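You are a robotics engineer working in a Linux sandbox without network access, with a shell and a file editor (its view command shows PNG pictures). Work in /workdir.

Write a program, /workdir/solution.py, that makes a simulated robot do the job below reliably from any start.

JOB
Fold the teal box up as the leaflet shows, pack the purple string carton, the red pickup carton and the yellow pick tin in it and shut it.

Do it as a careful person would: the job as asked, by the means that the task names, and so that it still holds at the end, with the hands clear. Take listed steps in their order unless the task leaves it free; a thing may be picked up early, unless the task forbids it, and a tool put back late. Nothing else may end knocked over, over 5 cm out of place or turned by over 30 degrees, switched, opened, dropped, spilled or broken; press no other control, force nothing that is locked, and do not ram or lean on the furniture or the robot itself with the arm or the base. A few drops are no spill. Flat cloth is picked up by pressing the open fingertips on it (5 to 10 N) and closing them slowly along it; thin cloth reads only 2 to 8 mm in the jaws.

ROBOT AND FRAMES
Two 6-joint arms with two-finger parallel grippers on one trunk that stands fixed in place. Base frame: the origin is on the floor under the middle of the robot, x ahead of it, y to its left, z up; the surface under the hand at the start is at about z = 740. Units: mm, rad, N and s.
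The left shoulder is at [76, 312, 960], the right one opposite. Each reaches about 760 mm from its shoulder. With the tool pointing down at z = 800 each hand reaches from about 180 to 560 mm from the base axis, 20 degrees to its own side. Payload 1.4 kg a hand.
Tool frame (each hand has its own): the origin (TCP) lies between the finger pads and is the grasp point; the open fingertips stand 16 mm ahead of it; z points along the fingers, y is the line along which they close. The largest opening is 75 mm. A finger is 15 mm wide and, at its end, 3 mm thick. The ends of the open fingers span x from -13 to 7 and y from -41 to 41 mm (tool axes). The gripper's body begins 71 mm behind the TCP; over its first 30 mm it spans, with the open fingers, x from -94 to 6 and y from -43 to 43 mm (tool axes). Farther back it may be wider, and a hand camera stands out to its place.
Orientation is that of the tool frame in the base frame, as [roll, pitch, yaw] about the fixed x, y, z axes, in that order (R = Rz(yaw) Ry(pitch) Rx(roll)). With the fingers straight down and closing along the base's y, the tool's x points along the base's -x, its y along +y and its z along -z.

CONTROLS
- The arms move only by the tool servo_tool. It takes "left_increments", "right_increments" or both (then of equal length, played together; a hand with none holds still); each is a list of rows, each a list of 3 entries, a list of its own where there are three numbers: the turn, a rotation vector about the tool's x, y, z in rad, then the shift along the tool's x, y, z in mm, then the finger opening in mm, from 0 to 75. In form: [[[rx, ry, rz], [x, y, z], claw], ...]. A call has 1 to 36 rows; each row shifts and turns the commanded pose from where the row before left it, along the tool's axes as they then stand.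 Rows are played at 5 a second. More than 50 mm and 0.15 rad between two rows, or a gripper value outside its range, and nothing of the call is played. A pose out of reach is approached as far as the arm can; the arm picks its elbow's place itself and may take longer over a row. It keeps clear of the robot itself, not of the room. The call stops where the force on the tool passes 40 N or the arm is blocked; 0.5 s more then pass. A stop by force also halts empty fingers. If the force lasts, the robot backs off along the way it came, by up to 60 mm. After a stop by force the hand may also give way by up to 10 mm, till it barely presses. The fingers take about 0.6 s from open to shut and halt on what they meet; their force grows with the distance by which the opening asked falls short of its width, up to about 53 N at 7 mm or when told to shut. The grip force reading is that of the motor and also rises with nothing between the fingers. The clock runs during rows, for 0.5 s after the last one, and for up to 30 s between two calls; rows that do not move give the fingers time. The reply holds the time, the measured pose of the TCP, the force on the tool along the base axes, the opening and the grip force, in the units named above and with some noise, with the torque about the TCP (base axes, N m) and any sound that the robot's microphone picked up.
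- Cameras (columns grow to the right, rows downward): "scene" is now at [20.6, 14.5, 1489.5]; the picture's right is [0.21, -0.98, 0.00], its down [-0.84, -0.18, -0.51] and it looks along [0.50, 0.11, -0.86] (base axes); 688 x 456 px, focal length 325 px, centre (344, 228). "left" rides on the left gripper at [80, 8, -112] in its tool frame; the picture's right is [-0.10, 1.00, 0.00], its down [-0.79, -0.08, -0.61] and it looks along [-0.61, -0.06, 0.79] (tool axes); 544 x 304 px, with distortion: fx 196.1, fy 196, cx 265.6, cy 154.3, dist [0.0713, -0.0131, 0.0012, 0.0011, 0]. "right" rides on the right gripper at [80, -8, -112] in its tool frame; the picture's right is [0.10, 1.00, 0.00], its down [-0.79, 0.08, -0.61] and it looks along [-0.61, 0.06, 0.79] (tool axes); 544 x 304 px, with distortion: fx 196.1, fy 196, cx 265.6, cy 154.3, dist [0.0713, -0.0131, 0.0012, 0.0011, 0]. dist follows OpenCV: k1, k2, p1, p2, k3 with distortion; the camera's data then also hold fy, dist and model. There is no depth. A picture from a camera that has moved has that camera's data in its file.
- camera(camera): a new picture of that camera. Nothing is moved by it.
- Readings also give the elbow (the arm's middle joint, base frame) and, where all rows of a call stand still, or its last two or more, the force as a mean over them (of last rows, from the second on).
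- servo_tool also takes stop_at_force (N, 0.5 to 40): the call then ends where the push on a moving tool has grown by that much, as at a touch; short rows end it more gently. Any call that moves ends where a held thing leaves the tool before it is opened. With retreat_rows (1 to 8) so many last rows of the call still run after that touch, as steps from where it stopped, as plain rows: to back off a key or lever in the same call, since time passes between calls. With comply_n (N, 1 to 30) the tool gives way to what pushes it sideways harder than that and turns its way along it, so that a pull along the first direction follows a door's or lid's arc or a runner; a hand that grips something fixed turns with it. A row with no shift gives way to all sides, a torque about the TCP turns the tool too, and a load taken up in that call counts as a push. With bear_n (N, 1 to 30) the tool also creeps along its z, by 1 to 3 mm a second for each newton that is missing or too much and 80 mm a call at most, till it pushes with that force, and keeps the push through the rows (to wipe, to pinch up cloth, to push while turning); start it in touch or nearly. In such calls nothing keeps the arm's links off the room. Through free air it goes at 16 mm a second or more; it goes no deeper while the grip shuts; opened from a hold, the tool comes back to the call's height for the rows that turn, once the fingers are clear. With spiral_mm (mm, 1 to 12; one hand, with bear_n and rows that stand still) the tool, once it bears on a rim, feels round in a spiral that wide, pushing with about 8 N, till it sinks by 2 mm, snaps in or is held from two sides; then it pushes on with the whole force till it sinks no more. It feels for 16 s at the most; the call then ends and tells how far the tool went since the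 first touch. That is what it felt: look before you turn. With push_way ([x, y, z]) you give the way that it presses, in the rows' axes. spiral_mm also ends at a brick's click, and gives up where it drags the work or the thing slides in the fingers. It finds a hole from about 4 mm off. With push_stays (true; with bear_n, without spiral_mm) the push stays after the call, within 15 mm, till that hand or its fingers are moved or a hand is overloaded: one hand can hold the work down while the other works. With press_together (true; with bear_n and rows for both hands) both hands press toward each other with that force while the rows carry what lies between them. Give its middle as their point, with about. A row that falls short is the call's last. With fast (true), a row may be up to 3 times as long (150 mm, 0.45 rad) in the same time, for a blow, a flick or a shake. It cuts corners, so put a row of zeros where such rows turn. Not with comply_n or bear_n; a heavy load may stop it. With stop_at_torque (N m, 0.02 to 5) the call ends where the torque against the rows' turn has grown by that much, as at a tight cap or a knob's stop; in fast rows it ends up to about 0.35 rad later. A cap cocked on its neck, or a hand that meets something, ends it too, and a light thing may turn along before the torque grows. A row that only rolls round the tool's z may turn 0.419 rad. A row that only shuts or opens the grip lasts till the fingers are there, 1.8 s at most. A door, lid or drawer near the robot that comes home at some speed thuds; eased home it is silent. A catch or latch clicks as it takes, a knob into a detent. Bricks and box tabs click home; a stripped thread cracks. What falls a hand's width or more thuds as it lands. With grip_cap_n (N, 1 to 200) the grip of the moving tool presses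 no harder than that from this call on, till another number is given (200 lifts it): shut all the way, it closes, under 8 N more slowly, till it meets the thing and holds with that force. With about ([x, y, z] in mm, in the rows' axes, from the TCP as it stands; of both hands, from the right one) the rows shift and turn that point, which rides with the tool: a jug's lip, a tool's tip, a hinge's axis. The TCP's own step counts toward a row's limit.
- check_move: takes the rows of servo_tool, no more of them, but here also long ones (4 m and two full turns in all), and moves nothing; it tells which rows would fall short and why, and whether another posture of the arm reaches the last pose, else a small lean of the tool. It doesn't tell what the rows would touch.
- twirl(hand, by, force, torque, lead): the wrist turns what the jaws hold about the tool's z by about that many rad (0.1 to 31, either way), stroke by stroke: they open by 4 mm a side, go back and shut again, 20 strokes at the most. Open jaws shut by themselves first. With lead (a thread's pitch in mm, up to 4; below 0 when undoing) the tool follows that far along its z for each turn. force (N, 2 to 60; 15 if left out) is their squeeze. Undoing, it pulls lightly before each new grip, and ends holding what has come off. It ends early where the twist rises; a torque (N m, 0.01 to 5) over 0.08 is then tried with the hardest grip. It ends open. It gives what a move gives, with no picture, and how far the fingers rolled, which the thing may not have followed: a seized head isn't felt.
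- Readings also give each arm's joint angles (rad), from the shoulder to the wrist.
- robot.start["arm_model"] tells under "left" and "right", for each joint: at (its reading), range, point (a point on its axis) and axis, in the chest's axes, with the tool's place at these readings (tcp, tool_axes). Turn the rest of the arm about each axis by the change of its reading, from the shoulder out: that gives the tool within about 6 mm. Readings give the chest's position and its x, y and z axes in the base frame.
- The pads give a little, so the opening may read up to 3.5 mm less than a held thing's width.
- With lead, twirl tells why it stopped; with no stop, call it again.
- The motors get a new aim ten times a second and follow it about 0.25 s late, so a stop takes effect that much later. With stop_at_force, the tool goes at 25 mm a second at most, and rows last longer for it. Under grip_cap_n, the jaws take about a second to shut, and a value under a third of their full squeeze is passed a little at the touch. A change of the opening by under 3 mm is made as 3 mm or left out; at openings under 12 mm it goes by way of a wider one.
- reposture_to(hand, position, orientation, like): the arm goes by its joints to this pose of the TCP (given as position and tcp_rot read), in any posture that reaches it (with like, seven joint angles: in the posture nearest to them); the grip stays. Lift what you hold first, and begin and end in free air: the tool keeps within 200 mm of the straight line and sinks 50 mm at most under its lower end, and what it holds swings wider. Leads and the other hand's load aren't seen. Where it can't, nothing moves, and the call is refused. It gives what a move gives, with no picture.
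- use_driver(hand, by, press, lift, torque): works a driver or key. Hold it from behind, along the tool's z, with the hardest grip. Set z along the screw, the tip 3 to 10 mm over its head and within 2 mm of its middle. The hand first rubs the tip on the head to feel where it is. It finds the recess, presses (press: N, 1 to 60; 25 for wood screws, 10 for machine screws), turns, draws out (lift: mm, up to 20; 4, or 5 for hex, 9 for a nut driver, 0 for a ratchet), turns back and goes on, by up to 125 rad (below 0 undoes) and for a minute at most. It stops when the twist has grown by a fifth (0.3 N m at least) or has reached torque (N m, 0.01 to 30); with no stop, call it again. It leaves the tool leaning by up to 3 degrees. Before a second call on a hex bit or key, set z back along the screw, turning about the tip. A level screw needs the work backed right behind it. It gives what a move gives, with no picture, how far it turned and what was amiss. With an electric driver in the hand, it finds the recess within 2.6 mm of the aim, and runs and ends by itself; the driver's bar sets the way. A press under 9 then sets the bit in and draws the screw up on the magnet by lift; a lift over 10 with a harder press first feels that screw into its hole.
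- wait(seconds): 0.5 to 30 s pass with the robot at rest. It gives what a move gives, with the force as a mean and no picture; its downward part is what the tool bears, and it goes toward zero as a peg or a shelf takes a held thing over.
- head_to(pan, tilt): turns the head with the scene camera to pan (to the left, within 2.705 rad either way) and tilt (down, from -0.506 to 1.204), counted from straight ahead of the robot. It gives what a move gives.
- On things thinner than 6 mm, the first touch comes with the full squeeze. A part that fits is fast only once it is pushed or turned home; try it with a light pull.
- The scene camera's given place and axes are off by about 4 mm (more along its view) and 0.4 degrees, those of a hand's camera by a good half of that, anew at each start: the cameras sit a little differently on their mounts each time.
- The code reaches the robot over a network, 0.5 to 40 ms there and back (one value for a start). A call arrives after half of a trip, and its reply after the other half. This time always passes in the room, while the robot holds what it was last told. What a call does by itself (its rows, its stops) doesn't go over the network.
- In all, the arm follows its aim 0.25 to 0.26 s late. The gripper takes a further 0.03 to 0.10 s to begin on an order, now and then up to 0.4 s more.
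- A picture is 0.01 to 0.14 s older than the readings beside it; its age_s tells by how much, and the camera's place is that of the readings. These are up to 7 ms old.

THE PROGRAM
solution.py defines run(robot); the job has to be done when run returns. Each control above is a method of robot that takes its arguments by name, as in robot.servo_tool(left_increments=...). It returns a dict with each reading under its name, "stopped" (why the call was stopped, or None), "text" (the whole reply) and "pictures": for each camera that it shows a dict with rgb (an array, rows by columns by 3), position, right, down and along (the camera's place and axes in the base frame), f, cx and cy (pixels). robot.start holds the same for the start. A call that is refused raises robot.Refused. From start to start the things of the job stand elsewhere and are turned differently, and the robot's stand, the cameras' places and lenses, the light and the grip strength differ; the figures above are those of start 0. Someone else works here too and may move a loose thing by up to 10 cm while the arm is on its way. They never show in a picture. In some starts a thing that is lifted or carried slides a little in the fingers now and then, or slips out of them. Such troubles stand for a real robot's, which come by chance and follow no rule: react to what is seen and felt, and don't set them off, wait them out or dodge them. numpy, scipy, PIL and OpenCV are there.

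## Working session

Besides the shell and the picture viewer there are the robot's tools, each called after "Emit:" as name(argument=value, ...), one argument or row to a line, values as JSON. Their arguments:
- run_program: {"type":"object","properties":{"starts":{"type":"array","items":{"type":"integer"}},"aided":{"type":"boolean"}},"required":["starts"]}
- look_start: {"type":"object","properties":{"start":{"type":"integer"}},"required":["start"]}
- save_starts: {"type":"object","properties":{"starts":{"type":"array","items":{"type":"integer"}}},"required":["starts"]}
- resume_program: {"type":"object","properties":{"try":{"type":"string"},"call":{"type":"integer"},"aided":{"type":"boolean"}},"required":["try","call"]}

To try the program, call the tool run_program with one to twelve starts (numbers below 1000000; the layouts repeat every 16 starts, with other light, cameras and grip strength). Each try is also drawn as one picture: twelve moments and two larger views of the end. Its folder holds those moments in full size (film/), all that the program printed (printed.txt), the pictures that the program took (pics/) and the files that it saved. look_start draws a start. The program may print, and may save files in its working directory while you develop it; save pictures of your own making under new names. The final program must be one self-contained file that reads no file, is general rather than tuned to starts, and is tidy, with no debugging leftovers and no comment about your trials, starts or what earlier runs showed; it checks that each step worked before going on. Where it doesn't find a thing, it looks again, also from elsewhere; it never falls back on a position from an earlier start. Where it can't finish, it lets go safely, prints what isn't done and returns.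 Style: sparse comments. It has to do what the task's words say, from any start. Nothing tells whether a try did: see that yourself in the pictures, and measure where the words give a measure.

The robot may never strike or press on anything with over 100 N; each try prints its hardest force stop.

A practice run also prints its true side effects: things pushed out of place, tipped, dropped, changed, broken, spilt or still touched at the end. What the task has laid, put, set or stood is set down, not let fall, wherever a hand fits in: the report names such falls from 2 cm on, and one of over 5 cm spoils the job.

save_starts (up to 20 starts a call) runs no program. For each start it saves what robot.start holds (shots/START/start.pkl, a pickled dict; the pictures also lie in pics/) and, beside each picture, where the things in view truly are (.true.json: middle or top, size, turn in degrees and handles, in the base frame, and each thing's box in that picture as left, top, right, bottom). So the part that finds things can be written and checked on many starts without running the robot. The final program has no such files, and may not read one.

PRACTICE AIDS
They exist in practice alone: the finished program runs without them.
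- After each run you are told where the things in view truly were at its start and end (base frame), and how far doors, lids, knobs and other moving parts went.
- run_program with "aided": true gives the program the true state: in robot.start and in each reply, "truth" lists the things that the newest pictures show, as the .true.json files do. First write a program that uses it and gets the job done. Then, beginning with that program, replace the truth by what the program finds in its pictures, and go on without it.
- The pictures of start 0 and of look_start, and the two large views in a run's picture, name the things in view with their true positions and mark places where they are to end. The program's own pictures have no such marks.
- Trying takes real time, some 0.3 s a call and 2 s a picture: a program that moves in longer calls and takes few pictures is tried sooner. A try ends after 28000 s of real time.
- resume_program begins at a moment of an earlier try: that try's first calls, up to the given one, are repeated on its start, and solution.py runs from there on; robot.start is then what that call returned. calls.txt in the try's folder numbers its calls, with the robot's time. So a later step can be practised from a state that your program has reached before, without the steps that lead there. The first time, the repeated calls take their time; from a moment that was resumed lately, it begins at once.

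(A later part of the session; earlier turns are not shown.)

```bash
cd /workdir && cat src/a.py src/b.py
```

```text
import re
from functools import partial

import cv2
import numpy as np
from scipy.ndimage import map_coordinates, maximum_filter, minimum_filter, uniform_filter1d
from scipy.optimize import least_squares
from scipy.spatial.distance import cdist
from scipy.spatial.transform import Rotation

TABLE = 740.0
TIP = 16.0
OPEN = 75.0


def V(*a):
    return np.array(a, float)


def rot(v):
    return cv2.Rodrigues(np.array(v, float))[0]


def unrot(R):
    return Rotation.from_matrix(R).as_rotvec()


def Rx(deg):
    return rot([np.radians(deg), 0, 0])


def Ry(deg):
    return rot([0, np.radians(deg), 0])


def Rz(deg):
    return rot([0, 0, np.radians(deg)])


def sin(deg):
    return np.sin(np.radians(deg))


def cos(deg):
    return np.cos(np.radians(deg))


DOWN = np.diag([-1.0, 1.0, -1.0])


class Setback(Exception):
    """A step went otherwise than planned."""


# ---------------------------------------------------------------- poses: (TCP, rotation, opening of the jaws)

def tip(p, Q, opening=0, finger=0):
    """The pose that has p between its fingertips, or at the tip of one finger."""
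    return p - Q @ V(0, finger * opening / 2, TIP), Q, opening


def tip_of(pose, finger=0):
    return pose[0] + pose[1] @ V(0, finger * pose[2] / 2, TIP)


def altered(pose, up=0, back=0, opening=None):
    p, Q, w = pose
    return p + V(0, 0, up) - back * Q[:, 2], Q, w if opening is None else opening


def blend(a, b, t):
    return a[0] + (b[0] - a[0]) * t, a[1] @ rot(unrot(a[1].T @ b[1]) * t), a[2] + (b[2] - a[2]) * t


def shares(n):
    return np.arange(1, n + 1) / n


def gap(balls, others):
    """The least distance between two sets of balls (x, y, z, radius)."""
    return (cdist(balls[:, :3], others[:, :3]) - balls[:, 3:] - others[:, 3]).min(initial=1000)


def dots(points, radius=0):
    return np.c_[points, np.full(len(points), radius)]


def trunk_gap(balls):
    x, y, z = balls[:, 0], abs(balls[:, 1]), balls[:, 2]
    beam = np.c_[x - 166, y - 437, np.maximum(758 - z, z - 867)]
    beam = np.linalg.norm(np.maximum(beam, 0), axis=1) + np.minimum(beam.max(1), 0)
    shoulder = np.sqrt((x - 60) ** 2 + (y - 300) ** 2 + (z - np.clip(z, 800, 978)) ** 2) - 60
    return (np.minimum(beam, shoulder) - balls[:, 3]).min()


# ---------------------------------------------------------------- arms

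class Arm:
    """Kinematics of one arm, and a model of how its true pose differs from its readings."""

    LIMITS = np.array([[-2.583, 3.019], [-1.536, 2.059], [0.035, 3.054], [-1.536, 1.536], [0.035, 3.107], [-2.059, 2.059]])
    # joint offsets (deg), shoulder turn (deg) and shift, camera shift and turn (deg), sag of the joints (deg)
    PRIOR = V(0, 0, 0, 0, 0, 0, 0, -1, 0, 0, 0, 0, 0, 0, 0, 0, 0, 0, 0, .5, -.5, 2, 1.7, 0)
    SPREAD = V(1.2, 1.2, 1.2, 1.2, 1.6, 1.6, .5, .5, .7, 7, 7, 5, 1.6, 1.6, 2, .3, .3, .3, .01, .5, .5, .7, .7, .3)
    STIFFNESS = V(80, 80, 80, 22, 12, 12) * 1000

    def __init__(self, name, start):
        self.name = name
        s = self.side = 1 if name == 'left' else -1
        self.points = np.array([[60, 300 * s, 919], [80, 300 * s, 960], [80, 300 * s, 1224], [20, 300 * s, 1469],
                                [20, 300 * s, 1543], [20, 300 * s, 1543]], float)
        self.axes = np.array([[0, 0, -s], [0, 1, 0], [0, 1, 0], [0, 1, 0], [-s, 0, 0], [0, 1, 0]], float)
        self.tcp0 = V(64, 133.7 * s, 1543)
        self.tool0 = np.array([[1, 0, 0], [0, 0, -s], [0, s, 0]], float)
        self.par, self.sights = self.PRIOR.copy(), []
        self.update(start)
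        self.aim = self.read
        self.grip = self.width
        c, C = camera_pose(start['pictures'][name])
        p, R = self.read
        self.mount = R.T @ (c - p), R.T @ C

    def update(self, reply):
        n = self.name
        self.read = V(*reply[n + '_position']), Rotation.from_euler('xyz', reply[n + '_tcp_rot']).as_matrix()
        self.width = reply[n + '_width']

    def forward(self, q):
        R, t, points, axes = np.eye(3), np.zeros(3), [], []
        for point, axis, angle in zip(self.points, self.axes, q):
            points.append(R @ point + t)
            axes.append(R @ axis)
            Q = rot(axis * angle)
            t, R = t + R @ (point - Q @ point), R @ Q
        return R @ self.tcp0 + t, R @ self.tool0, np.array(points), np.array(axes)

    def joints(self, p, R):
        """Joint angles for a pose, and the margin left to the limits (negative: out of reach)."""
        s = self.side
        w = p - 166.3 * R[:, 2] - 44 * R[:, 0] - V(60, 300 * s, 960)
        a = np.arctan2(w[1], w[0])
        M = rot([0, 0, -a]) @ R @ self.tool0.T
        pitch = np.arctan2(-s * M[0, 1], -s * M[2, 1])
        r, z = np.hypot(w[0], w[1]) - 20 - 74 * np.sin(pitch), w[2] - 74 * np.cos(pitch)
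        upper, fore, d = 264, np.hypot(60, 245), np.hypot(r, z)
        e = np.arccos(np.clip((d * d - upper ** 2 - fore ** 2) / (2 * upper * fore), -1, 1))
        q2 = np.arctan2(r, z) - np.arctan2(fore * np.sin(e), upper + fore * np.cos(e))
        q3 = e + np.arctan2(60, 245)
        q = V(-s * a, q2, q3, (pitch - q2 - q3 + np.pi) % (2 * np.pi) - np.pi,
              np.arccos(np.clip(M[1, 1], -1, 1)), np.arctan2(-s * M[1, 0], s * M[1, 2]))
        return q, min((q - self.LIMITS[:, 0]).min(), (self.LIMITS[:, 1] - q).min(), (upper + fore - d) / 100)

    def posture(self, p, R):
        q = self.joints(p, R)[0]
        p0, R0, points, axes = self.forward(q)
        load = np.einsum('ij,ij->i', axes, np.cross(p0 - 60 * R0[:, 2] - points, [0, 0, -1])) / 400
        return q, load, p - p0

    def truly(self, posture, par):
        q, load, rest = posture
        p, R = self.forward(q + np.radians(par[:6] + par[18:] * load))[:2]
        Q, o = rot(np.radians(par[6:9])), self.points[0]
        return o + Q @ (p + rest - o) + par[9:12], Q @ R

    def true_of(self, p, R):
        return self.truly(self.posture(p, R), self.par)

    def read_of(self, p, R, rounds=3):
        a, A = p, R
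        for _ in range(rounds):
            t, T = self.true_of(a, A)
            a, A = a + p - t, R @ T.T @ A
        return a, A

    def posture_of(self, picture):
        c, C = camera_pose(picture)
        R = C @ self.mount[1].T
        return self.posture(c - R @ self.mount[0], R)

    def eye(self, posture, par):
        p, R = self.truly(posture, par)
        return p + R @ (self.mount[0] + par[12:15]), R @ rot(np.radians(par[15:18])) @ self.mount[1]

    def learn(self, sights):
        """Fit the model to sights: (posture, measured pose of the hand's camera, weight matrix)."""
        def misfit(x):
            eyes = [self.eye(sight[0], self.PRIOR + x * self.SPREAD) for sight in sights]
            return np.concatenate([W @ np.r_[e - c, np.degrees(unrot(E @ C.T))] for (e, E), (_, (c, C), W) in zip(eyes, sights)] + [x])
        self.sights = sights
        self.par = self.PRIOR + self.SPREAD * least_squares(misfit, (self.par - self.PRIOR) / self.SPREAD, loss='soft_l1', f_scale=2, ftol=1e-4).x

    @property
    def pose(self):
        return *self.true_of(*self.read), self.width

    @property
    def goal(self):
        return *self.true_of(*self.aim), self.grip

    def pushing(self, pose, force, finger=0):
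        """The aim at which the soft arm comes to rest at this pose while it pushes with this force."""
        q = self.joints(*pose[:2])[0]
        p0, R0, points, axes = self.forward(q)
        p1, R1 = self.forward(q + np.cross(axes, tip_of(pose, finger) - points) @ force / self.STIFFNESS)[:2]
        return pose[0] + p1 - p0, R1 @ R0.T @ pose[1], pose[2]

    def body(self, q, opening):
        """Balls round the hand and forearm, the wrist last; and how far the arm is from the trunk."""
        p, R, points, _ = self.forward(q)
        h = opening / 2
        jaw = [(-70, 22, -85, 26), (-18, 22, -85, 26), (-12, h + 10, -40, 18), (-50, h + 12, -50, 16), (-3, h + 4, -12, 11), (0, h, 9, 7)]
        hand = np.array([(-44, 0, -125, 30), (80, 8 * self.side, -112, 24), (30, 0, -112, 20)] + jaw + [(x, -y, z, r) for x, y, z, r in jaw], float)
        hand[:, :3] = p + hand[:, :3] @ R.T
        balls = np.vstack([hand, dots(np.linspace(points[2], points[3], 5), 40), dots(points[4:5], 40)])
        core = np.array([(-44, 0, -125, 16), (80, 8 * self.side, -112, 26), (-44, 25, -80, 26), (-44, -25, -80, 26), (0, h, 5, 0), (0, -h, 5, 0)], float)
        core[:, :3] = p + core[:, :3] @ R.T
        return balls, trunk_gap(np.vstack([core, (*points[3], 23), (*points[4], 37)]))

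    def shadow(self):
        """Balls round all of the arm that can hide things from a camera."""
        q = self.joints(*self.pose[:2])[0]
        _, shoulder, elbow, bend, wrist, _ = self.forward(q)[2]
        return np.vstack([self.body(q, self.width)[0] + V(0, 0, 0, 3), dots(np.linspace(shoulder, elbow, 6), 52),
                          dots(np.linspace(elbow, bend, 8), np.linspace(62, 42, 8)), dots(np.linspace(bend, 1.6 * wrist - 0.6 * bend, 4), 42)])
# ---------------------------------------------------------------- the box

CARD = 3.2
# On the flat blank x runs to the far side and y to the front wall.
# panel: parent, a point of its crease, the way it runs from there
CREASES = {
    'far side': ('base', (101.5, 0), (1, 0)), 'near side': ('base', (-101.5, 0), (-1, 0)),
    'far front ear': ('far side', (101.5, 88.2), (0, 1)), 'near front ear': ('near side', (-101.5, 88.2), (0, 1)),
    'far back ear': ('far side', (101.5, -88.2), (0, -1)), 'near back ear': ('near side', (-101.5, -88.2), (0, -1)),
    'front wall': ('base', (0, 91.5), (0, 1)), 'wall top': ('front wall', (0, 144.6), (0, 1)),
    'inner wall': ('wall top', (0, 151.4), (0, 1)),
    'back wall': ('base', (0, -91.5), (0, -1)), 'lid': ('back wall', (0, -144.9), (0, -1)), 'flap': ('lid', (0, -317), (0, -1)),
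    'far wing': ('lid', (96.8, -230), (1, 0)), 'near wing': ('lid', (-96.8, -230), (-1, 0))}


def strip(x0, y0, x1, y1):
    return [(x0, y0), (x1, y1), (-x1, y1), (-x0, y0)]


SHAPES = {
    'base': strip(101.5, -91.5, 101.5, 91.5), 'front wall': strip(101.5, 91.5, 101.5, 144.6),
    'wall top': strip(101.5, 144.6, 99.2, 151.4), 'inner wall': strip(99.2, 151.4, 96.1, 203),
    'back wall': strip(101.5, -144.9, 101.5, -91.5), 'lid': strip(96.8, -317, 96.8, -144.9), 'flap': strip(80.8, -362, 92.6, -317),
    'far side': [(101.5, -88.2), (155, -88.2), (155, 88.2), (101.5, 88.2)],
    'far front ear': [(104.5, 88.2), (153.1, 88.2), (153.1, 130), (143, 147.7), (104.5, 147.7)],
    'far wing': [(96.8, -310.5), (142, -293), (142, -198), (128, -173), (113, -156.2), (96.8, -149.5)]}
SHAPES['far back ear'] = [(x, -y) for x, y in SHAPES['far front ear'][::-1]]
SHAPES.update({k.replace('far', 'near'): [(-x, y) for x, y in v[::-1]] for k, v in SHAPES.items() if 'far' in k})
PANELS = ['base'] + list(CREASES)


def borders(polygon):
    corners = np.array(polygon, float)
    sides = np.roll(corners, -1, 0) - corners
    return corners, sides, sides[:, ::-1] * [1, -1] / np.linalg.norm(sides, axis=1)[:, None]


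BORDERS = [borders(SHAPES[name]) for name in PANELS]


def inside(k, xy):
    corners, _, normals = BORDERS[k]
    return (xy @ normals.T < (corners * normals).sum(1)).all(-1)


def rim():
    """Points round both faces of each panel: panel, place, outward normal, face, whether the card is cut there."""
    rows = []
    for k, border in enumerate(BORDERS):
        for corner, side, normal in zip(*border):
            n = int(np.linalg.norm(side) / 6)
            for t in (np.arange(n) + 0.5) / max(n, 1):
                p = corner + side * t
                cut = not any(inside(j, p + normal) for j in range(len(PANELS)))
                if not (p[1] > 202 and 34 < abs(p[0]) < 76):
                    rows += [(k, (*p, CARD * (1 + face) / 2), (*normal, 0), face, cut) for face in (1, -1)]
    return [np.array(column) for column in zip(*rows)]


RIM_PANEL, RIM_POINT, RIM_NORMAL, RIM_FACE, RIM_CUT = rim()


def hangs_on(panel, crease):
    return panel != 'base' and (panel == crease or hangs_on(CREASES[panel][0], crease))


HANGS = np.array([[hangs_on(panel, crease) for crease in CREASES] for panel in PANELS])


class Box:
    """The blank: the pose of its base and the angles of its creases, in degrees."""

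    def __init__(self, o, B, angles=None):
        self.o, self.B = o, B
        self.angles = angles or dict.fromkeys(CREASES, 0.0)
        self.frames = {'base': (o, B)}

    def but(self, angles=(), o=None, B=None):
        return Box(self.o if o is None else o, self.B if B is None else B, {**self.angles, **dict(angles)})

    def placed(self, x, y, heading):
        return self.but(o=V(x, y, TABLE), B=Rz(heading))

    def turned(self, point, turn):
        return self.but(o=point + turn @ (self.o - point), B=turn @ self.B)

    def level(self):
        return self.placed(*self.place)

    def slid(self, place, n=4):
        return [self.placed(*(self.place + (place - self.place) * t)) for t in shares(n)]

    @property
    def place(self):
        return V(*self.o[:2], np.degrees(np.arctan2(-self.B[0, 1], self.B[1, 1])))

    def frame(self, panel):
        """Where the flat blank's coordinates of this panel are now."""
        if panel not in self.frames:
            parent, point, way = CREASES[panel]
            o, B = self.frame(parent)
            point, Q = V(*point, CARD / 2), rot(V(way[1], -way[0], 0) * np.radians(self.angles[panel]))
            self.frames[panel] = o + B @ (point - Q @ point), B @ Q
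        return self.frames[panel]

    def point(self, x, y, z=CARD / 2, panel='base'):
        o, B = self.frame(panel)
        return o + B @ V(x, y, z)

    def rim(self):
        o, B = (np.array(part)[RIM_PANEL] for part in zip(*map(self.frame, PANELS)))
        return o + np.einsum('nij,nj->ni', B, RIM_POINT), np.einsum('nij,nj->ni', B, RIM_NORMAL), B[:, :, 2] * RIM_FACE[:, None]

    def cloud(self):
        middles = [self.point(x, y + y0, panel=panel) for panel, y0 in (('base', 0), ('lid', -231))
                   for x in (-66, -22, 22, 66) for y in (-60, -20, 20, 60)]
        return dots(np.vstack([self.rim()[0][::6], middles]))

    def first_hit(self, eye, X, skip):
        """How far along each ray from the eye to X the first panel lies, as a share of the way."""
        first = np.full(len(X), np.inf)
        for k, panel in enumerate(PANELS):
            o, B = self.frame(panel)
            start, way = (eye - o) @ B, (X - eye) @ B
            t = (CARD / 2 - start[2]) / (way[:, 2] + 1e-9)
            hit = (t > 0) & (skip != k) & inside(k, start[:2] + t[:, None] * way[:, :2])
            first[hit] = np.minimum(first, t)[hit]
        return first

    def moved(self, x):
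        return Box(self.o + x[:3], rot(np.radians(x[3:6])) @ self.B, {k: a + d for (k, a), d in zip(self.angles.items(), x[6:])})

    def motions(self, X, panels):
        """How points of these panels move with each of the numbers that moved takes."""
        pivots, axes = [self.o] * 3, list(np.eye(3))
        for parent, point, way in CREASES.values():
            pivots.append(self.point(*point, panel=parent))
            axes.append(self.frame(parent)[1] @ V(way[1], -way[0], 0))
        turns = np.radians(np.cross(np.array(axes), X[:, None] - np.array(pivots)))
        turns[:, 3:] *= HANGS[panels][:, :, None]
        return np.concatenate([np.broadcast_to(np.eye(3), (len(X), 3, 3)), turns], 1)


# ---------------------------------------------------------------- seeing

def camera_pose(picture):
    u, _, vt = np.linalg.svd(np.array([picture['right'], picture['down'], picture['along']], float).T)
    return V(*picture['position']), u @ vt


def project(picture, pose, X):
    Y = (X - pose[0]) @ pose[1]
    z = np.maximum(Y[..., 2], 1e-3)
    x, y = Y[..., 0] / z, Y[..., 1] / z
    if 'dist' in picture:
        k1, k2, p1, p2, k3 = picture['dist']
        r2 = np.minimum(x * x + y * y, 3.5)
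        g = 1 + r2 * (k1 + r2 * (k2 + r2 * k3))
        x, y = x * g + 2 * p1 * x * y + p2 * (r2 + 2 * x * x), y * g + p1 * (r2 + 2 * y * y) + 2 * p2 * x * y
    return np.stack([picture['f'] * x + picture['cx'], picture.get('fy', picture['f']) * y + picture['cy']], -1) - 0.5


def sample(image, u):
    return map_coordinates(image, [u[..., 1], u[..., 0]], order=1, cval=np.nan)


class View:
    """A picture, the true pose of its camera, and balls round the arms that hide things in it."""

    def __init__(self, picture, pose, balls):
        self.picture, self.pose = picture, pose
        self.rgb = picture['rgb'].astype(np.float32)
        r, g, b = np.moveaxis(cv2.GaussianBlur(self.rgb, (0, 0), 0.5), -1, 0)
        self.teal = (np.minimum(g, 1.15 * b) - r) / (np.maximum(r, g) + 20)
        self.warmth = r - 0.5 * g
        self.balls = balls[np.linalg.norm(balls[:, :3] - pose[0], axis=1) > balls[:, 3] + 5]

    def pixels(self, X):
        return project(self.picture, self.pose, X)

    def shows(self, X):
        u, way, to = self.pixels(X), X - self.pose[0], self.balls[:, :3] - self.pose[0]
        length = np.linalg.norm(way, axis=-1)[..., None]
        along = way @ to.T / length
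        hidden = ((to * to).sum(1) - along ** 2 < self.balls[:, 3] ** 2) & (along > 0) & (along < length + self.balls[:, 3])
        return ~hidden.any(-1) & (u > 3).all(-1) & (u < V(*self.teal.shape[::-1]) - 4).all(-1)

    def edges(self, box, inner=True):
        """The rim points at which the teal should be seen to end: index, place, pixel, normal, expected strength."""
        X, out, face = box.rim()
        eye = self.pose[0]
        way = X - eye
        far = np.linalg.norm(way, axis=1)
        way /= far[:, None]
        k = np.flatnonzero(((face * way).sum(1) < -0.1) & self.shows(X))
        X, out, face, way, scale = X[k], out[k], face[k], way[k], far[k] / self.picture['f']
        aside = np.cross(np.cross(out, face), way)
        aside *= (np.sign((aside * out).sum(1)) / (np.linalg.norm(aside, axis=1) + 1e-9))[:, None]
        hit = box.first_hit(eye, np.vstack([X - out, X + aside * (2 * scale + 2)[:, None]]), np.tile(RIM_PANEL[k], 2))
        before, beside = hit[:len(k)], hit[len(k):]
        cut = RIM_CUT[k] * np.clip(-(out * way).sum(1) * CARD / scale, 0, 1)
        strength = np.where(np.isinf(beside), 1, 0.6 * cut * inner) * (before > 1)
        u = self.pixels(X)
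        d = self.pixels(X + np.cross(out, face)) - u
        n = d[:, ::-1] * [1, -1] / (np.linalg.norm(d, axis=1)[:, None] + 1e-9)
        n *= np.sign(((self.pixels(X + aside) - u) * n).sum(1))[:, None]
        keep = strength > 0.25
        return k[keep], X[keep], u[keep], n[keep], strength[keep]

    def search(self, u, n, radius):
        """How far along each normal the teal ends, and how clearly."""
        s = np.arange(-radius - 2, radius + 2.1, 0.5)
        line = u[:, None] + s[:, None] * n[:, None]
        teal, warmth = np.clip(sample(self.teal, line), 0, 0.45) / 0.45, sample(self.warmth, line)
        drop = np.nan_to_num((np.maximum(teal[:, :-8], teal[:, 2:-6]) - np.minimum(teal[:, 5:-3], teal[:, 7:-1])))
        rise = np.nan_to_num(warmth[:, 5:-3] - warmth[:, 3:-5])
        rows, s = np.arange(len(u)), s[4:-4]
        k = (drop * np.sqrt(np.clip(rise, 0, None)) * np.exp(-(s / radius) ** 2)).argmax(1)
        k = np.clip(k, 1, len(s) - 2)
        a, b, c = rise[rows, k - 1], rise[rows, k], rise[rows, k + 1]
        return s[k] + 0.5 * np.clip(0.5 * (a - c) / np.minimum(a - 2 * b + c, -1e-6), -1, 1), drop[rows, k] * (b > 2)

    def support(self, box, panels=PANELS):
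        """The weight of edges that are seen where they should be, and of all that should be seen."""
        k, X, u, n, strength = self.edges(box)
        offset, drop = self.search(u, n, 2.5)
        slack = 0.9 + 1.5 * self.picture['f'] / np.linalg.norm(X - self.pose[0], axis=1)
        strength = strength * np.isin(RIM_PANEL[k], [PANELS.index(p) for p in panels])
        return V(strength @ (np.clip(drop / (0.5 * strength + 1e-9), 0, 1) * np.exp(-(offset / slack) ** 2)), strength.sum())


def merit(views, box, panels=PANELS):
    seen, due = sum(view.support(box, panels) for view in views)
    return seen - 0.4 * due


def fit(views, guess, spread, radii=(10, 7, 5, 3, 3, 2), x=None):
    """Fit the box to the edges in the views. spread: how far each of its numbers may be from the guess."""
    x = np.zeros(len(spread)) if x is None else x
    for radius in radii:
        box, parts = guess.moved(x * spread), []
        for view in views:
            k, X, u, n, strength = view.edges(box, radius < 6)
            offset, drop = view.search(u, n, radius)
            pull = np.stack([((view.pixels(X + e) - u) * n).sum(1) for e in np.eye(3)], 1)
            noise = np.sqrt(0.5 + (pull ** 2).sum(1))
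            J = np.einsum('nji,ni->nj', box.motions(X, RIM_PANEL[k]), pull) * spread
            parts.append((J / noise[:, None], offset / noise, strength * (drop > 0.3 * strength)))
        J, e, weight = map(np.concatenate, zip(*parts))
        dx = np.zeros(len(x))
        for _ in range(4):
            w = weight / (1 + ((e - J @ dx) / (0.3 * radius)) ** 2) / (1 + (0.5 * radius) ** 2)
            information = (J.T * w) @ J
            dx = np.linalg.solve(information + np.eye(len(x)), (J.T * w) @ e - x)
        x = x + dx
    return guess.moved(x * spread), x, information


def trust(views, box, panels=PANELS):
    seen, due = sum(view.support(box, panels) for view in views)
    return seen / (due + 5)


def locate(views, guess, spread, doubts=()):
    """The best of several fits; doubts gives the range through which a crease has to be tried."""
    def worth(fitted):
        return merit(views, fitted[0]) - 0.5 * fitted[1] @ fitted[1]
    starts = np.random.default_rng(0).normal(size=(6, len(spread))) * (np.arange(len(spread)) < 6)
    box = max((fit(views, guess, spread, x=x) for x in [None, *starts]), key=worth)[0]
    for _ in range(2 if doubts else 0):
        for crease, (low, high) in doubts.items():
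            angle = max(np.arange(low, high + 1, 3.0),
                        key=lambda a: merit(views, box.but({crease: a})) - 0.03 * abs(a - guess.angles[crease]))
            box = box.but({crease: angle})
        box = fit(views, guess.but({k: box.angles[k] for k in doubts}, box.o, box.B), spread, (4, 3, 2))[0]
    return box


def spread_of(shift, rise, tilt, turn, bend):
    return np.r_[shift, shift, rise, tilt, tilt, turn, [bend] * len(CREASES)]


def corrected(pose, seen, box):
    """Where a camera truly is that, from this pose, takes the box for seen."""
    Q = box.B @ seen.B.T
    return box.o + Q @ (pose[0] - seen.o), Q @ pose[1]


def sight(view, box):
    """The true pose of a hand's camera, from its view of the flat blank, and a weight matrix for it."""
    spread = spread_of(30, 15, 4, 4, 0)
    starts = np.random.default_rng(0).normal(size=(5, len(spread))) * 0.6
    seen, _, information = max((fit([view], box, spread, (30, 20, 12, 7, 4, 3, 2, 2), x) for x in [None, *starts]), key=lambda f: merit([view], f[0]))
    if trust([view], seen) < 0.7:
        return None
    lever = np.eye(6)
    lever[:3, 3:] = np.radians(np.cross(np.eye(3), view.pose[0] - box.o)).T
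    lever *= spread[:6]
    scatter = lever @ np.linalg.inv(4 * information[:6, :6] + np.eye(6)) @ lever.T + np.diag([0.1] * 3 + [0.008] * 3)
    return corrected(view.pose, seen, box), np.linalg.cholesky(np.linalg.inv(scatter)).T
```

```bash
cd /workdir && cat src/c.py src/d.py dev/tail.py
```

```text
def plan_grid(x0, x1, y0, y1, cell, z=TABLE):
    x, y = np.meshgrid(np.arange(x0, x1, cell), np.arange(y0, y1, cell), indexing='ij')
    return np.stack([x, y, np.full(x.shape, z)], -1)


def cast(eye, X, z):
    """Where the rays from the eye through X meet the level z."""
    return eye + (X - eye) * (z - eye[2]) / (X[..., 2:] - eye[2])


def find_box(view, shape, headings):
    """Search the whole table for a box that is folded like shape."""
    cell, half = 6.0, 75
    grid = plan_grid(420 - 130 * cell, 420 + 130 * cell, -150 - 140 * cell, -150 + 140 * cell, cell)
    teal = np.nan_to_num(np.clip((sample(view.teal, view.pixels(grid)) - 0.3) / 0.1, -1, 1))
    teal = (teal * np.array([view.shows(row) for row in grid])).astype(np.float32)
    found = []
    for heading in headings:
        box, shadow = shape.placed(420, -150, heading), np.zeros((2 * half + 1,) * 2, np.float32)
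        for panel in PANELS:
            corners = cast(view.pose[0], np.array([box.point(*c, panel=panel) for c in SHAPES[panel]]), TABLE)
            cv2.fillConvexPoly(shadow, np.rint((corners - box.o)[:, 1::-1] / cell + half).astype(int), 1)
        score = cv2.matchTemplate(teal, shadow - 0.3 * cv2.dilate(shadow, np.ones((9, 9))), cv2.TM_CCORR)
        i, j = np.unravel_index(score.argmax(), score.shape)
        found.append((score[i, j], *grid[i + half, j + half, :2], heading))
    boxes = [locate([view], shape.placed(*place), spread_of(12, 3, 0.5, 3, 1)) for _, *place in sorted(found)[-3:]]
    return max(boxes, key=lambda box: merit([view], box))


def find_table(view, box):
    """The x of the table's near edge, and of where the free table ends behind the box."""
    grid = plan_grid(100, 900, box.o[1] - 200, box.o[1] + 480, 2.0)[:, ::4]
    u = view.pixels(grid)
    red, blue = sample(view.rgb[..., 0], u), sample(view.rgb[..., 2], u)
    bare = np.array([view.shows(row) for row in grid]) & ~maximum_filter(sample(view.teal, u) > 0.05, (9, 1))
    wood = bare & (blue < 0.75 * red)
    bright = np.percentile(red[wood], 70)
    top = wood & (red > 0.72 * bright)
    step = np.where(bare[4:] & bare[:-4] & top[4:], np.clip((red[4:] - red[:-4]) / bright, 0, 0.3), 0).sum(1)
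    step *= uniform_filter1d(top.mean(1), 20, origin=-10)[4:] * (grid[4:, 0, 0] < box.o[0])
    k = step.argmax()
    peak = np.clip(step[max(k - 4, 0):k + 5] - 0.6 * step[k], 0, None)
    near = peak @ grid[2:-2, 0, 0][max(k - 4, 0):k + 5] / peak.sum()
    behind = minimum_filter(bare & ~wood, (5, 1)) & (grid[..., 0] > box.o[0] + 150) & (grid[..., 1] < box.o[1] + 200)
    ends = grid[behind.argmax(0), 0, 0][behind.any(0)]
    return near, np.percentile(ends, 20) if len(ends) else grid[-1, 0, 0]


# length, width, height, radius of the corners; place in the box
ITEMS = {'purple string carton': ((98, 54, 20, 0), (0, -51)),
         'red pickup carton': ((92, 46, 26, 0), (41, 26)),
         'yellow pick tin': ((60, 46, 18, 7), (-44, 24))}


def item_points(name, place, floor=TABLE):
    length, width, height, radius = ITEMS[name][0]
    a = np.radians(np.arange(0, 360, 45) + 22.5)
    ring = np.sign(np.c_[np.cos(a), np.sin(a)]) * V(length / 2 - radius, width / 2 - radius) + 1.08 * radius * np.c_[np.cos(a), np.sin(a)]
    return np.vstack([np.c_[ring, [z] * 8] for z in (0, height)]) @ Rz(place[2]).T + V(*place[:2], floor)


def item_colour(name, rgb):
    """About 1 on the item, and 0 or less on the things round it."""
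    r, g, b = np.moveaxis(rgb + 6, -1, 0)
    if 'purple' in name:
        return (np.minimum(b, 1.4 * r) - g) / np.maximum(r, b) / 0.3
    if 'red' in name:
        return np.minimum((r - g) / r - 0.2, 0.5 - 1.2 * abs(g - b) / r) / 0.35
    return np.minimum((g - b) / g - 0.35, 2.5 * (g / r - 0.6)) / 0.3 * (r > g)


def find_item(view, name, area, floor=TABLE, box=None):
    """Where the item lies within the area (x, y, heading), or None."""
    length, width, height, _ = ITEMS[name][0]
    eye, level, cell = view.pose[0], floor + height, 1.5
    grid = plan_grid(*area, cell, level)
    colour = np.nan_to_num(sample(item_colour(name, view.rgb), view.pixels(grid)))
    ways = np.array([Rz(a)[:, 0] for a in range(0, 360, 15)])
    found = [(2.5, None)]
    for threshold in (0.25, 0.45, 0.65):
        mask = cv2.morphologyEx((colour > threshold).astype(np.uint8), cv2.MORPH_OPEN, np.ones((2, 2)), anchor=(0, 0))
        for outline in cv2.findContours(cv2.morphologyEx(mask, cv2.MORPH_CLOSE, np.ones((7, 7))), cv2.RETR_EXTERNAL, cv2.CHAIN_APPROX_SIMPLE)[0]:
            hull = cv2.convexHull(outline)
            if not 0.5 < cv2.contourArea(hull) * cell ** 2 / (length * width) < 2.2:
                continue
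            X = grid[hull[:, 0, 1], hull[:, 0, 0]]
            ends = X[(X @ ways.T).argmax(0)]
            free = view.shows(ends + 3 * ways)
            if box is not None:
                free &= box.first_hit(eye, ends + 3 * ways, 0) > 1
            if free.sum() < 14:
                continue

            def misfit(x):
                return ((cast(eye, item_points(name, x, floor), level) @ ways.T).max(0) + x[3] - (ends * ways).sum(1))[free]
            for heading in (0, 45, 90, 135):
                fitted = least_squares(lambda x: np.r_[misfit(x), x[3]], V(*X.mean(0)[:2], heading, 0), loss='soft_l1', ftol=1e-3)
                found.append((abs(misfit(fitted.x)).mean() + 0.3 * abs(fitted.x[3]), fitted.x[:3]))
    return min(found, key=lambda f: f[0])[1]


# ---------------------------------------------------------------- moving
# A move is {arm: poses}, played together; a plan is a list of moves; an option is (cost, plan).

ROOMY = 0.2


class Rig:
    """The two arms, the cameras and what is known of the table."""

    def __init__(self, robot):
        self.robot = robot
        self.arms = self.left, self.right = Arm('left', robot.start), Arm('right', robot.start)
        self.box, self.doubts = None, {}
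        self.items, self.packed = {}, {}
        self.near, self.far = 0, 1000
        self.scene_error = np.zeros(3), np.eye(3)
        self.clicks = 0

    def take(self, reply):
        for arm in self.arms:
            arm.update(reply)
        self.clicks += sum(line.count('click') for line in reply['text'].split('\n') if line.startswith('heard'))
        return reply

    def wait(self, seconds):
        self.take(self.robot.wait(seconds=seconds))

    def go(self, move, rest=1, step=30, **options):
        """Play a move, given in true poses."""
        rows, last = {arm: [] for arm in move}, {arm: arm.goal for arm in move}
        for station in self.stations([move]):
            n = max(row_count(last[arm], station[arm], step, 0.13) for arm in move)
            for arm in move:
                for p, R, opening in (blend(last[arm], station[arm], t) for t in shares(n)):
                    rows[arm].append((*arm.read_of(p, R), opening))
                    if arm.joints(*rows[arm][-1][:2])[1] < -0.02:
                        raise Setback(f'a pose is out of reach of the {arm.name} arm')
            last = station
        rows = {arm: path + path[-1:] * rest for arm, path in rows.items()}
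        for _ in range(20):
            rows = self.play(rows, options)
            if not any(rows.values()):
                return
        raise Setback('the hands keep stopping')

    def play(self, rows, options):
        """Send as many rows as one call takes, and return those that are left."""
        before = {arm: (*arm.aim, arm.grip) for arm in self.arms}
        reply = self.take(self.robot.servo_tool(**{f'{arm.name}_increments': increments(before[arm], path[:36]) for arm, path in rows.items()}, **options))
        for arm, path in rows.items():
            *arm.aim, arm.grip = path[:36][-1]
        stopped = reply['stopped'] or ''
        if not stopped and 'hand out of reach' not in reply['text']:
            return {arm: path[36:] for arm, path in rows.items()}
        for arm in self.arms:
            arm.aim = arm.read
        if 'left the tool' not in stopped:
            raise Setback(stopped or 'a pose was out of reach')
        # Card that gives way in the jaws stops a call too, and both arms then lose their aims.
        k, n = int(re.search(r'row (\d+)', reply['text']).group(1)), max(map(len, rows.values()))
        rows = {arm: rows.get(arm, [before[arm]] * n)[min(k, n) - 1:] for arm in self.arms}
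        starts = {arm: (*arm.read, path[0][2]) for arm, path in rows.items()}
        n = max(row_count(starts[arm], path[0], 45, 0.14) for arm, path in rows.items())
        return {arm: [blend(starts[arm], path[0], t) for t in shares(n)] + path[1:] for arm, path in rows.items()}

    @staticmethod
    def stations(plan, held=()):
        now = dict(held)
        for move in plan:
            for k in range(max(map(len, move.values()))):
                now = {**now, **{arm: path[min(k, len(path) - 1)] for arm, path in move.items()}}
                yield now

    def obstacles(self):
        parts = [np.empty((0, 4))]
        for name, place in self.items.items():
            corners = item_points(name, place)[8:]
            parts.append(dots(np.vstack([corners, (corners + np.roll(corners, 2, 0)) / 2, (corners + corners.mean(0)) / 2])))
        return np.vstack(parts)

    def wall_gap(self, balls):
        return (self.far + 0.15 * (balls[:, 2] - TABLE) - balls[:, 0] - balls[:, 3]).min()

    def room(self, plan, held=(), floor=-9.0):
        """How much leeway a plan leaves at its tightest, in rad or 100 mm; the count ends once it is below floor."""
        stations, things, bodies, room = list(self.stations(plan, held)), self.obstacles(), {}, ROOMY
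        for k in np.random.default_rng(0).permutation(len(stations)):
            for arm, pose in stations[k].items():
                if id(pose) not in bodies:
                    q, margin = arm.joints(*arm.read_of(*pose[:2], rounds=1))
                    balls, trunk = arm.body(q, pose[2])
                    bodies[id(pose)] = balls
                    room = min(room, margin, trunk / 100, self.wall_gap(balls) / 100, gap(balls, things) / 100)
            if len(stations[k]) == 2:
                a, b = (bodies[id(pose)] for pose in stations[k].values())
                room = min(room, (np.linalg.norm(a[-1] - b[-1]) - 185) / 100, (gap(a, b) + 8) / 100)
            if room <= floor:
                break
        return room

    def choose(self, options, held=(), floor=-9.0):
        """The plan with the most room for its cost, and what it is worth."""
        best = None
        for cost, plan in options:
            if ROOMY - cost > floor:
                worth = self.room(plan, held, floor + cost) - cost
                if worth > floor:
                    floor, best = worth, plan
        return floor, best

    def route(self, arm, pose, room):
        """A way through free air, by the joints, with at most one bend."""
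        other = self.arms[arm is self.left]
        opening = max(arm.grip, pose[2])
        things = np.vstack([self.obstacles(), other.body(other.joints(*other.pose[:2])[0], other.grip)[0] + V(0, 0, 0, 30)]
                           + ([self.box.cloud()] if self.box else []))

        def clearance(q):
            balls, trunk = arm.body(q, opening)
            return min(gap(balls, things), (balls[:, 2] - balls[:, 3]).min() - TABLE - 20, self.wall_gap(balls), trunk + 8)
        q0, q1 = (arm.joints(*end[:2])[0] for end in (arm.goal, pose))
        c0, c1, rng = clearance(q0), clearance(q1), np.random.default_rng(0)
        vias = (q0 + q1) / 2 + rng.normal(size=(600, 6)) * rng.uniform(0.1, 0.8, (600, 1))
        vias = np.clip(vias, arm.LIMITS[:, 0] + 0.2, arm.LIMITS[:, 1] - 0.2)
        for via in [(q0 + q1) / 2, *vias[(np.linalg.norm(vias - q0, axis=1) + np.linalg.norm(vias - q1, axis=1)).argsort()]]:
            path = np.vstack([np.linspace(a, b, int(abs(b - a).max() / 0.08) + 2)[1:] for a, b in ((q0, via), (via, q1))])
            if all(clearance(q) > min(room, c0 + 40 * abs(q - q0).max() - 3, c1 + 40 * abs(q - q1).max() - 3) for q in rng.permutation(path)):
                return [(*arm.forward(q)[:2], pose[2]) for q in path]

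    def travel(self, arm, pose, rest=0):
        path = self.route(arm, pose, 25) or self.route(arm, pose, 8)
        if not path:
            raise Setback(f'the {arm.name} arm has no free way')
        self.go({arm: path}, rest, step=45)

    def park(self, arm):
        pose = V(250, 520 * arm.side, 1000), Rz(45 * arm.side) @ Ry(-25) @ DOWN, 0
        if np.linalg.norm(arm.goal[0] - pose[0]) > 30:
            self.travel(arm, pose)

    def begin(self, move, rest=1, **options):
        """Travel to where a move starts, and play it."""
        for arm, path in move.items():
            self.travel(arm, path[0])
        self.go(move, rest, **options)

    def view(self, camera):
        picture = self.robot.camera(camera=camera)['pictures'][camera]
        if camera == 'scene':
            c, C = camera_pose(picture)
            pose = c + C @ self.scene_error[0], C @ self.scene_error[1]
        else:
            arm = self.arms[camera == 'right']
            pose = arm.eye(arm.posture_of(picture), arm.par)
        return View(picture, pose, np.vstack([arm.shadow() for arm in self.arms]))

    def expect(self, angles):
        """angles: for each crease that has been worked, its least, likeliest and greatest angle."""
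        self.box = self.box.but({crease: angle for crease, (_, angle, _) in angles.items()})
        self.doubts.update({crease: (low, high) for crease, (low, _, high) in angles.items()})

    def look(self, *cameras, lifted=False):
        """Measure where the box is, and the creases in doubt."""
        views = [self.view(camera) for camera in ('scene', *cameras)]
        spread = spread_of(10, 10, 5, 4, 2.5) if lifted else spread_of(8, 0.7, 0.4, 3, 2.5)
        box = locate(views, self.box, spread, self.doubts)
        if trust(views, box) < 0.55 and not lifted:
            found = find_box(views[0], self.box, self.box.place[2] + np.arange(-60, 61, 4))
            box = max(box, locate(views, found.level(), spread, self.doubts), key=lambda b: merit(views, b))
        if trust(views, box) < 0.42:
            raise Setback('the box cannot be made out')
        box = self.box.but({crease: box.angles[crease] for crease in self.doubts}, box.o, box.B)
        self.box = box if lifted else box.level()
        self.doubts = {}
        self.find_items(views[0])
        return views

    def find_items(self, view):
        """Update the places of the items on the table; return the names of those that are seen."""
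        places = {name: find_item(view, name, (self.near - 15, self.far + 80, -450, 550)) for name in ITEMS if name not in self.packed}
        places = {name: place for name, place in places.items() if place is not None}
        self.items.update(places)
        return places


def row_count(a, b, step, turn):
    return int(max(1, np.ceil(max(np.linalg.norm(b[0] - a[0]) / step, np.linalg.norm(unrot(a[1].T @ b[1])) / turn) - 0.01)))


def increments(start, path):
    return [[unrot(Q.T @ R).tolist(), (Q.T @ (p - q)).tolist(), float(np.clip(opening, 0, OPEN))]
            for (q, Q, _), (p, R, opening) in zip([start] + path, path)]


# ======== development harness
import pickle, time, traceback
np.set_printoptions(suppress=True, precision=1, linewidth=250)
LOG = None
def log(*a):
    print(*a, file=LOG); LOG.flush()
NAMES = {'far side': 'left side', 'near side': 'right side', 'far front ear': 'left front ear', 'near front ear': 'right front ear', 'far back ear': 'left back ear', 'near back ear': 'right back ear', 'flap': 'lid flap', 'far wing': 'left lid wing', 'near wing': 'right lid wing'}
SHORT = dict(zip(CREASES, 'fs ns ffe nfe fbe nbe fw wt iw bw lid flap fwg nwg'.split()))
def brief(angles): return ' '.join('%s=%.0f' % (SHORT[k], a) for k, a in angles.items() if abs(a) > 1.5)
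class Dev(Job):
    def __init__(self, robot):
        super().__init__(robot); self.truth = {}; self.shots = []; self.states = {}; self.clock = robot.start['clock']; self.calls = 0; self.see(robot.start)
    def see(self, r):
        for t in r.get('truth') or []: self.truth[t['name']] = t
    def true_state(self):
        t = self.truth.get('teal box')
        return 'T[%s %.0f tilt %s] ' % (V(*t['centre']), t['yaw'] % 360 - 180, t['tilt']) + brief({k: self.truth.get('teal box ' + NAMES.get(k, k), {}).get('now', 0) for k in CREASES}) if t else ''
    def take(self, r):
        self.clock = r['clock']; self.see(r); self.calls += 1
        extra = [l for l in r['text'].split('\n') if l and not l.startswith(('left_', 'right_', 'chest', 'head', 'clock', 'left joints', 'right joints', 'stops so far'))]
        if extra: log('      !', [e[:60] if 'left the tool' in e else e[:220] for e in extra])
        self.forces = {a.name: V(*r[a.name + '_contact_force']) for a in self.arms}
        return super().take(r)
    def go(self, move, *a, **k):
        try: super().go(move, *a, **k)
        finally:
            who = [f.name for f in traceback.extract_stack()][-2]
            if self.box and who != 'travel' and hasattr(self, 'forces'):
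                for arm in move: log('    %.0f %s %s' % (self.clock, who, arm.name[0]), (tip_of(arm.pose) - self.box.o) @ self.box.B, 'err', (arm.read[0] - arm.aim[0]) @ self.box.B, 'F', self.forces[arm.name] @ self.box.B, 'w', arm.width)
        if PEEK and who in PEEK: self.view('scene' if len(move) > 1 else next(iter(move)).name); log('        ', self.true_state())
    def view(self, camera):
        robot = self.robot; outer = self
        class Spy:
            def camera(self, camera):
                r = robot.camera(camera=camera); outer.see(r); outer.last_truth = r.get('truth'); outer.calls += 1; return r
        self.robot = Spy()
        try: v = super().view(camera)
        finally: self.robot = robot
        self.shots.append(dict(cam=camera, pic={**v.picture, 'rgb': cv2.imencode('.png', v.picture['rgb'])[1]}, pose=v.pose, balls=v.balls, truth=dict(self.truth), fresh=[t['name'] for t in self.last_truth or []], box=self.box and (self.box.o, self.box.B, self.box.angles), doubts=dict(self.doubts), clock=self.clock))
        return v
    def look(self, *a, **k):
        d = list(self.doubts)
        try: views = super().look(*a, **k)
        except Setback: log('  look FAILED #%d' % (len(self.shots) - 1), self.true_state()); raise
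        log('  look #%d %.0fs trust %.2f' % (len(self.shots) - len(views), self.clock, trust(views, self.box)), self.box.place, 'roll %.0f' % roll_of(self.box), brief({k: self.box.angles[k] for k in d}), '|', self.true_state())
        return views
    def spot(self, home, options, arm, carry):
        t = time.process_time(); p = super().spot(home, options, arm, carry); log('  spot', home, '->', p, '%.1fs' % (time.process_time() - t)); return p
    def choose(self, options, held=(), floor=-9.):
        w, p = super().choose(options, held, floor)
        who = [f.name for f in traceback.extract_stack()][-2]
        if who not in ('spot', 'worth', 'let_go') and p: log('  choose', who, 'worth %.2f room %.2f' % (w, self.room(p, held)))
        return w, p
    def recover(self):
        log('  RECOVER'); super().recover()
    KEEP = 'box doubts items packed near far scene_error clicks holding setbacks truth'.split()
    def state(self): return pickle.dumps(({k: getattr(self, k) if k != 'box' else self.box and (self.box.o, self.box.B, self.box.angles) for k in self.KEEP}, [a.__dict__ for a in self.arms]))
    def restore(self, s):
        d, arms = pickle.loads(s); self.__dict__.update(d); self.box = self.box and Box(*self.box)
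        for a, e in zip(self.arms, arms): a.__dict__.update(e)
    def attempt(self, step):
        def logged():
            try: return step()
            except Exception as e:
                log('  SETBACK', repr(e), [f.name for f in traceback.extract_tb(e.__traceback__)][1:], self.true_state()); raise
        return super().attempt(logged)

def run(robot):
    global LOG
    LOG = open('log.txt', 'w'); job = Dev(robot); steps = list(job.steps()); first = 0
    if robot.start['clock'] > 0:
        import glob
        key = np.r_[robot.start['left_position'], robot.start['right_position'], robot.start['clock']]
        S = [e for f in sorted(glob.glob('/workdir/runs/*/steps.pkl')) for e in pickle.load(open(f, 'rb')).values()]
        e = min(S[::-1], key=lambda e: np.linalg.norm(e[0] - key)); log('resume', np.linalg.norm(e[0] - key)); first = e[1]; job.restore(e[2])
    t0 = time.time()
    try:
        for k, (what, step) in list(enumerate(steps))[first:LAST]:
            job.states[k] = (np.r_[job.left.read[0], job.right.read[0], job.clock], k, job.state()); pickle.dump(job.states, open('steps.pkl', 'wb'))
            log('STEP %d %s | call %d clock %.1f real %.0f' % (k, what, job.calls, job.clock, time.time() - t0))
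            trouble = job.attempt(step)
            if k == 0: log('  table %.0f %.0f' % (job.near, job.far), job.box and job.box.place, {n[:3]: p for n, p in job.items.items()}, job.true_state())
            if trouble: log('GAVE UP', trouble); print('gave up at', what, trouble); break
        else:
            k += 1; job.states[k] = (np.r_[job.left.read[0], job.right.read[0], job.clock], k, job.state()); pickle.dump(job.states, open('steps.pkl', 'wb'))
            log('END %d | call %d clock %.1f' % (k, job.calls, job.clock), job.true_state())
    except Exception: log(traceback.format_exc()); print('crash')
    finally: pickle.dump(job.shots, open('shots.pkl', 'wb'))
```

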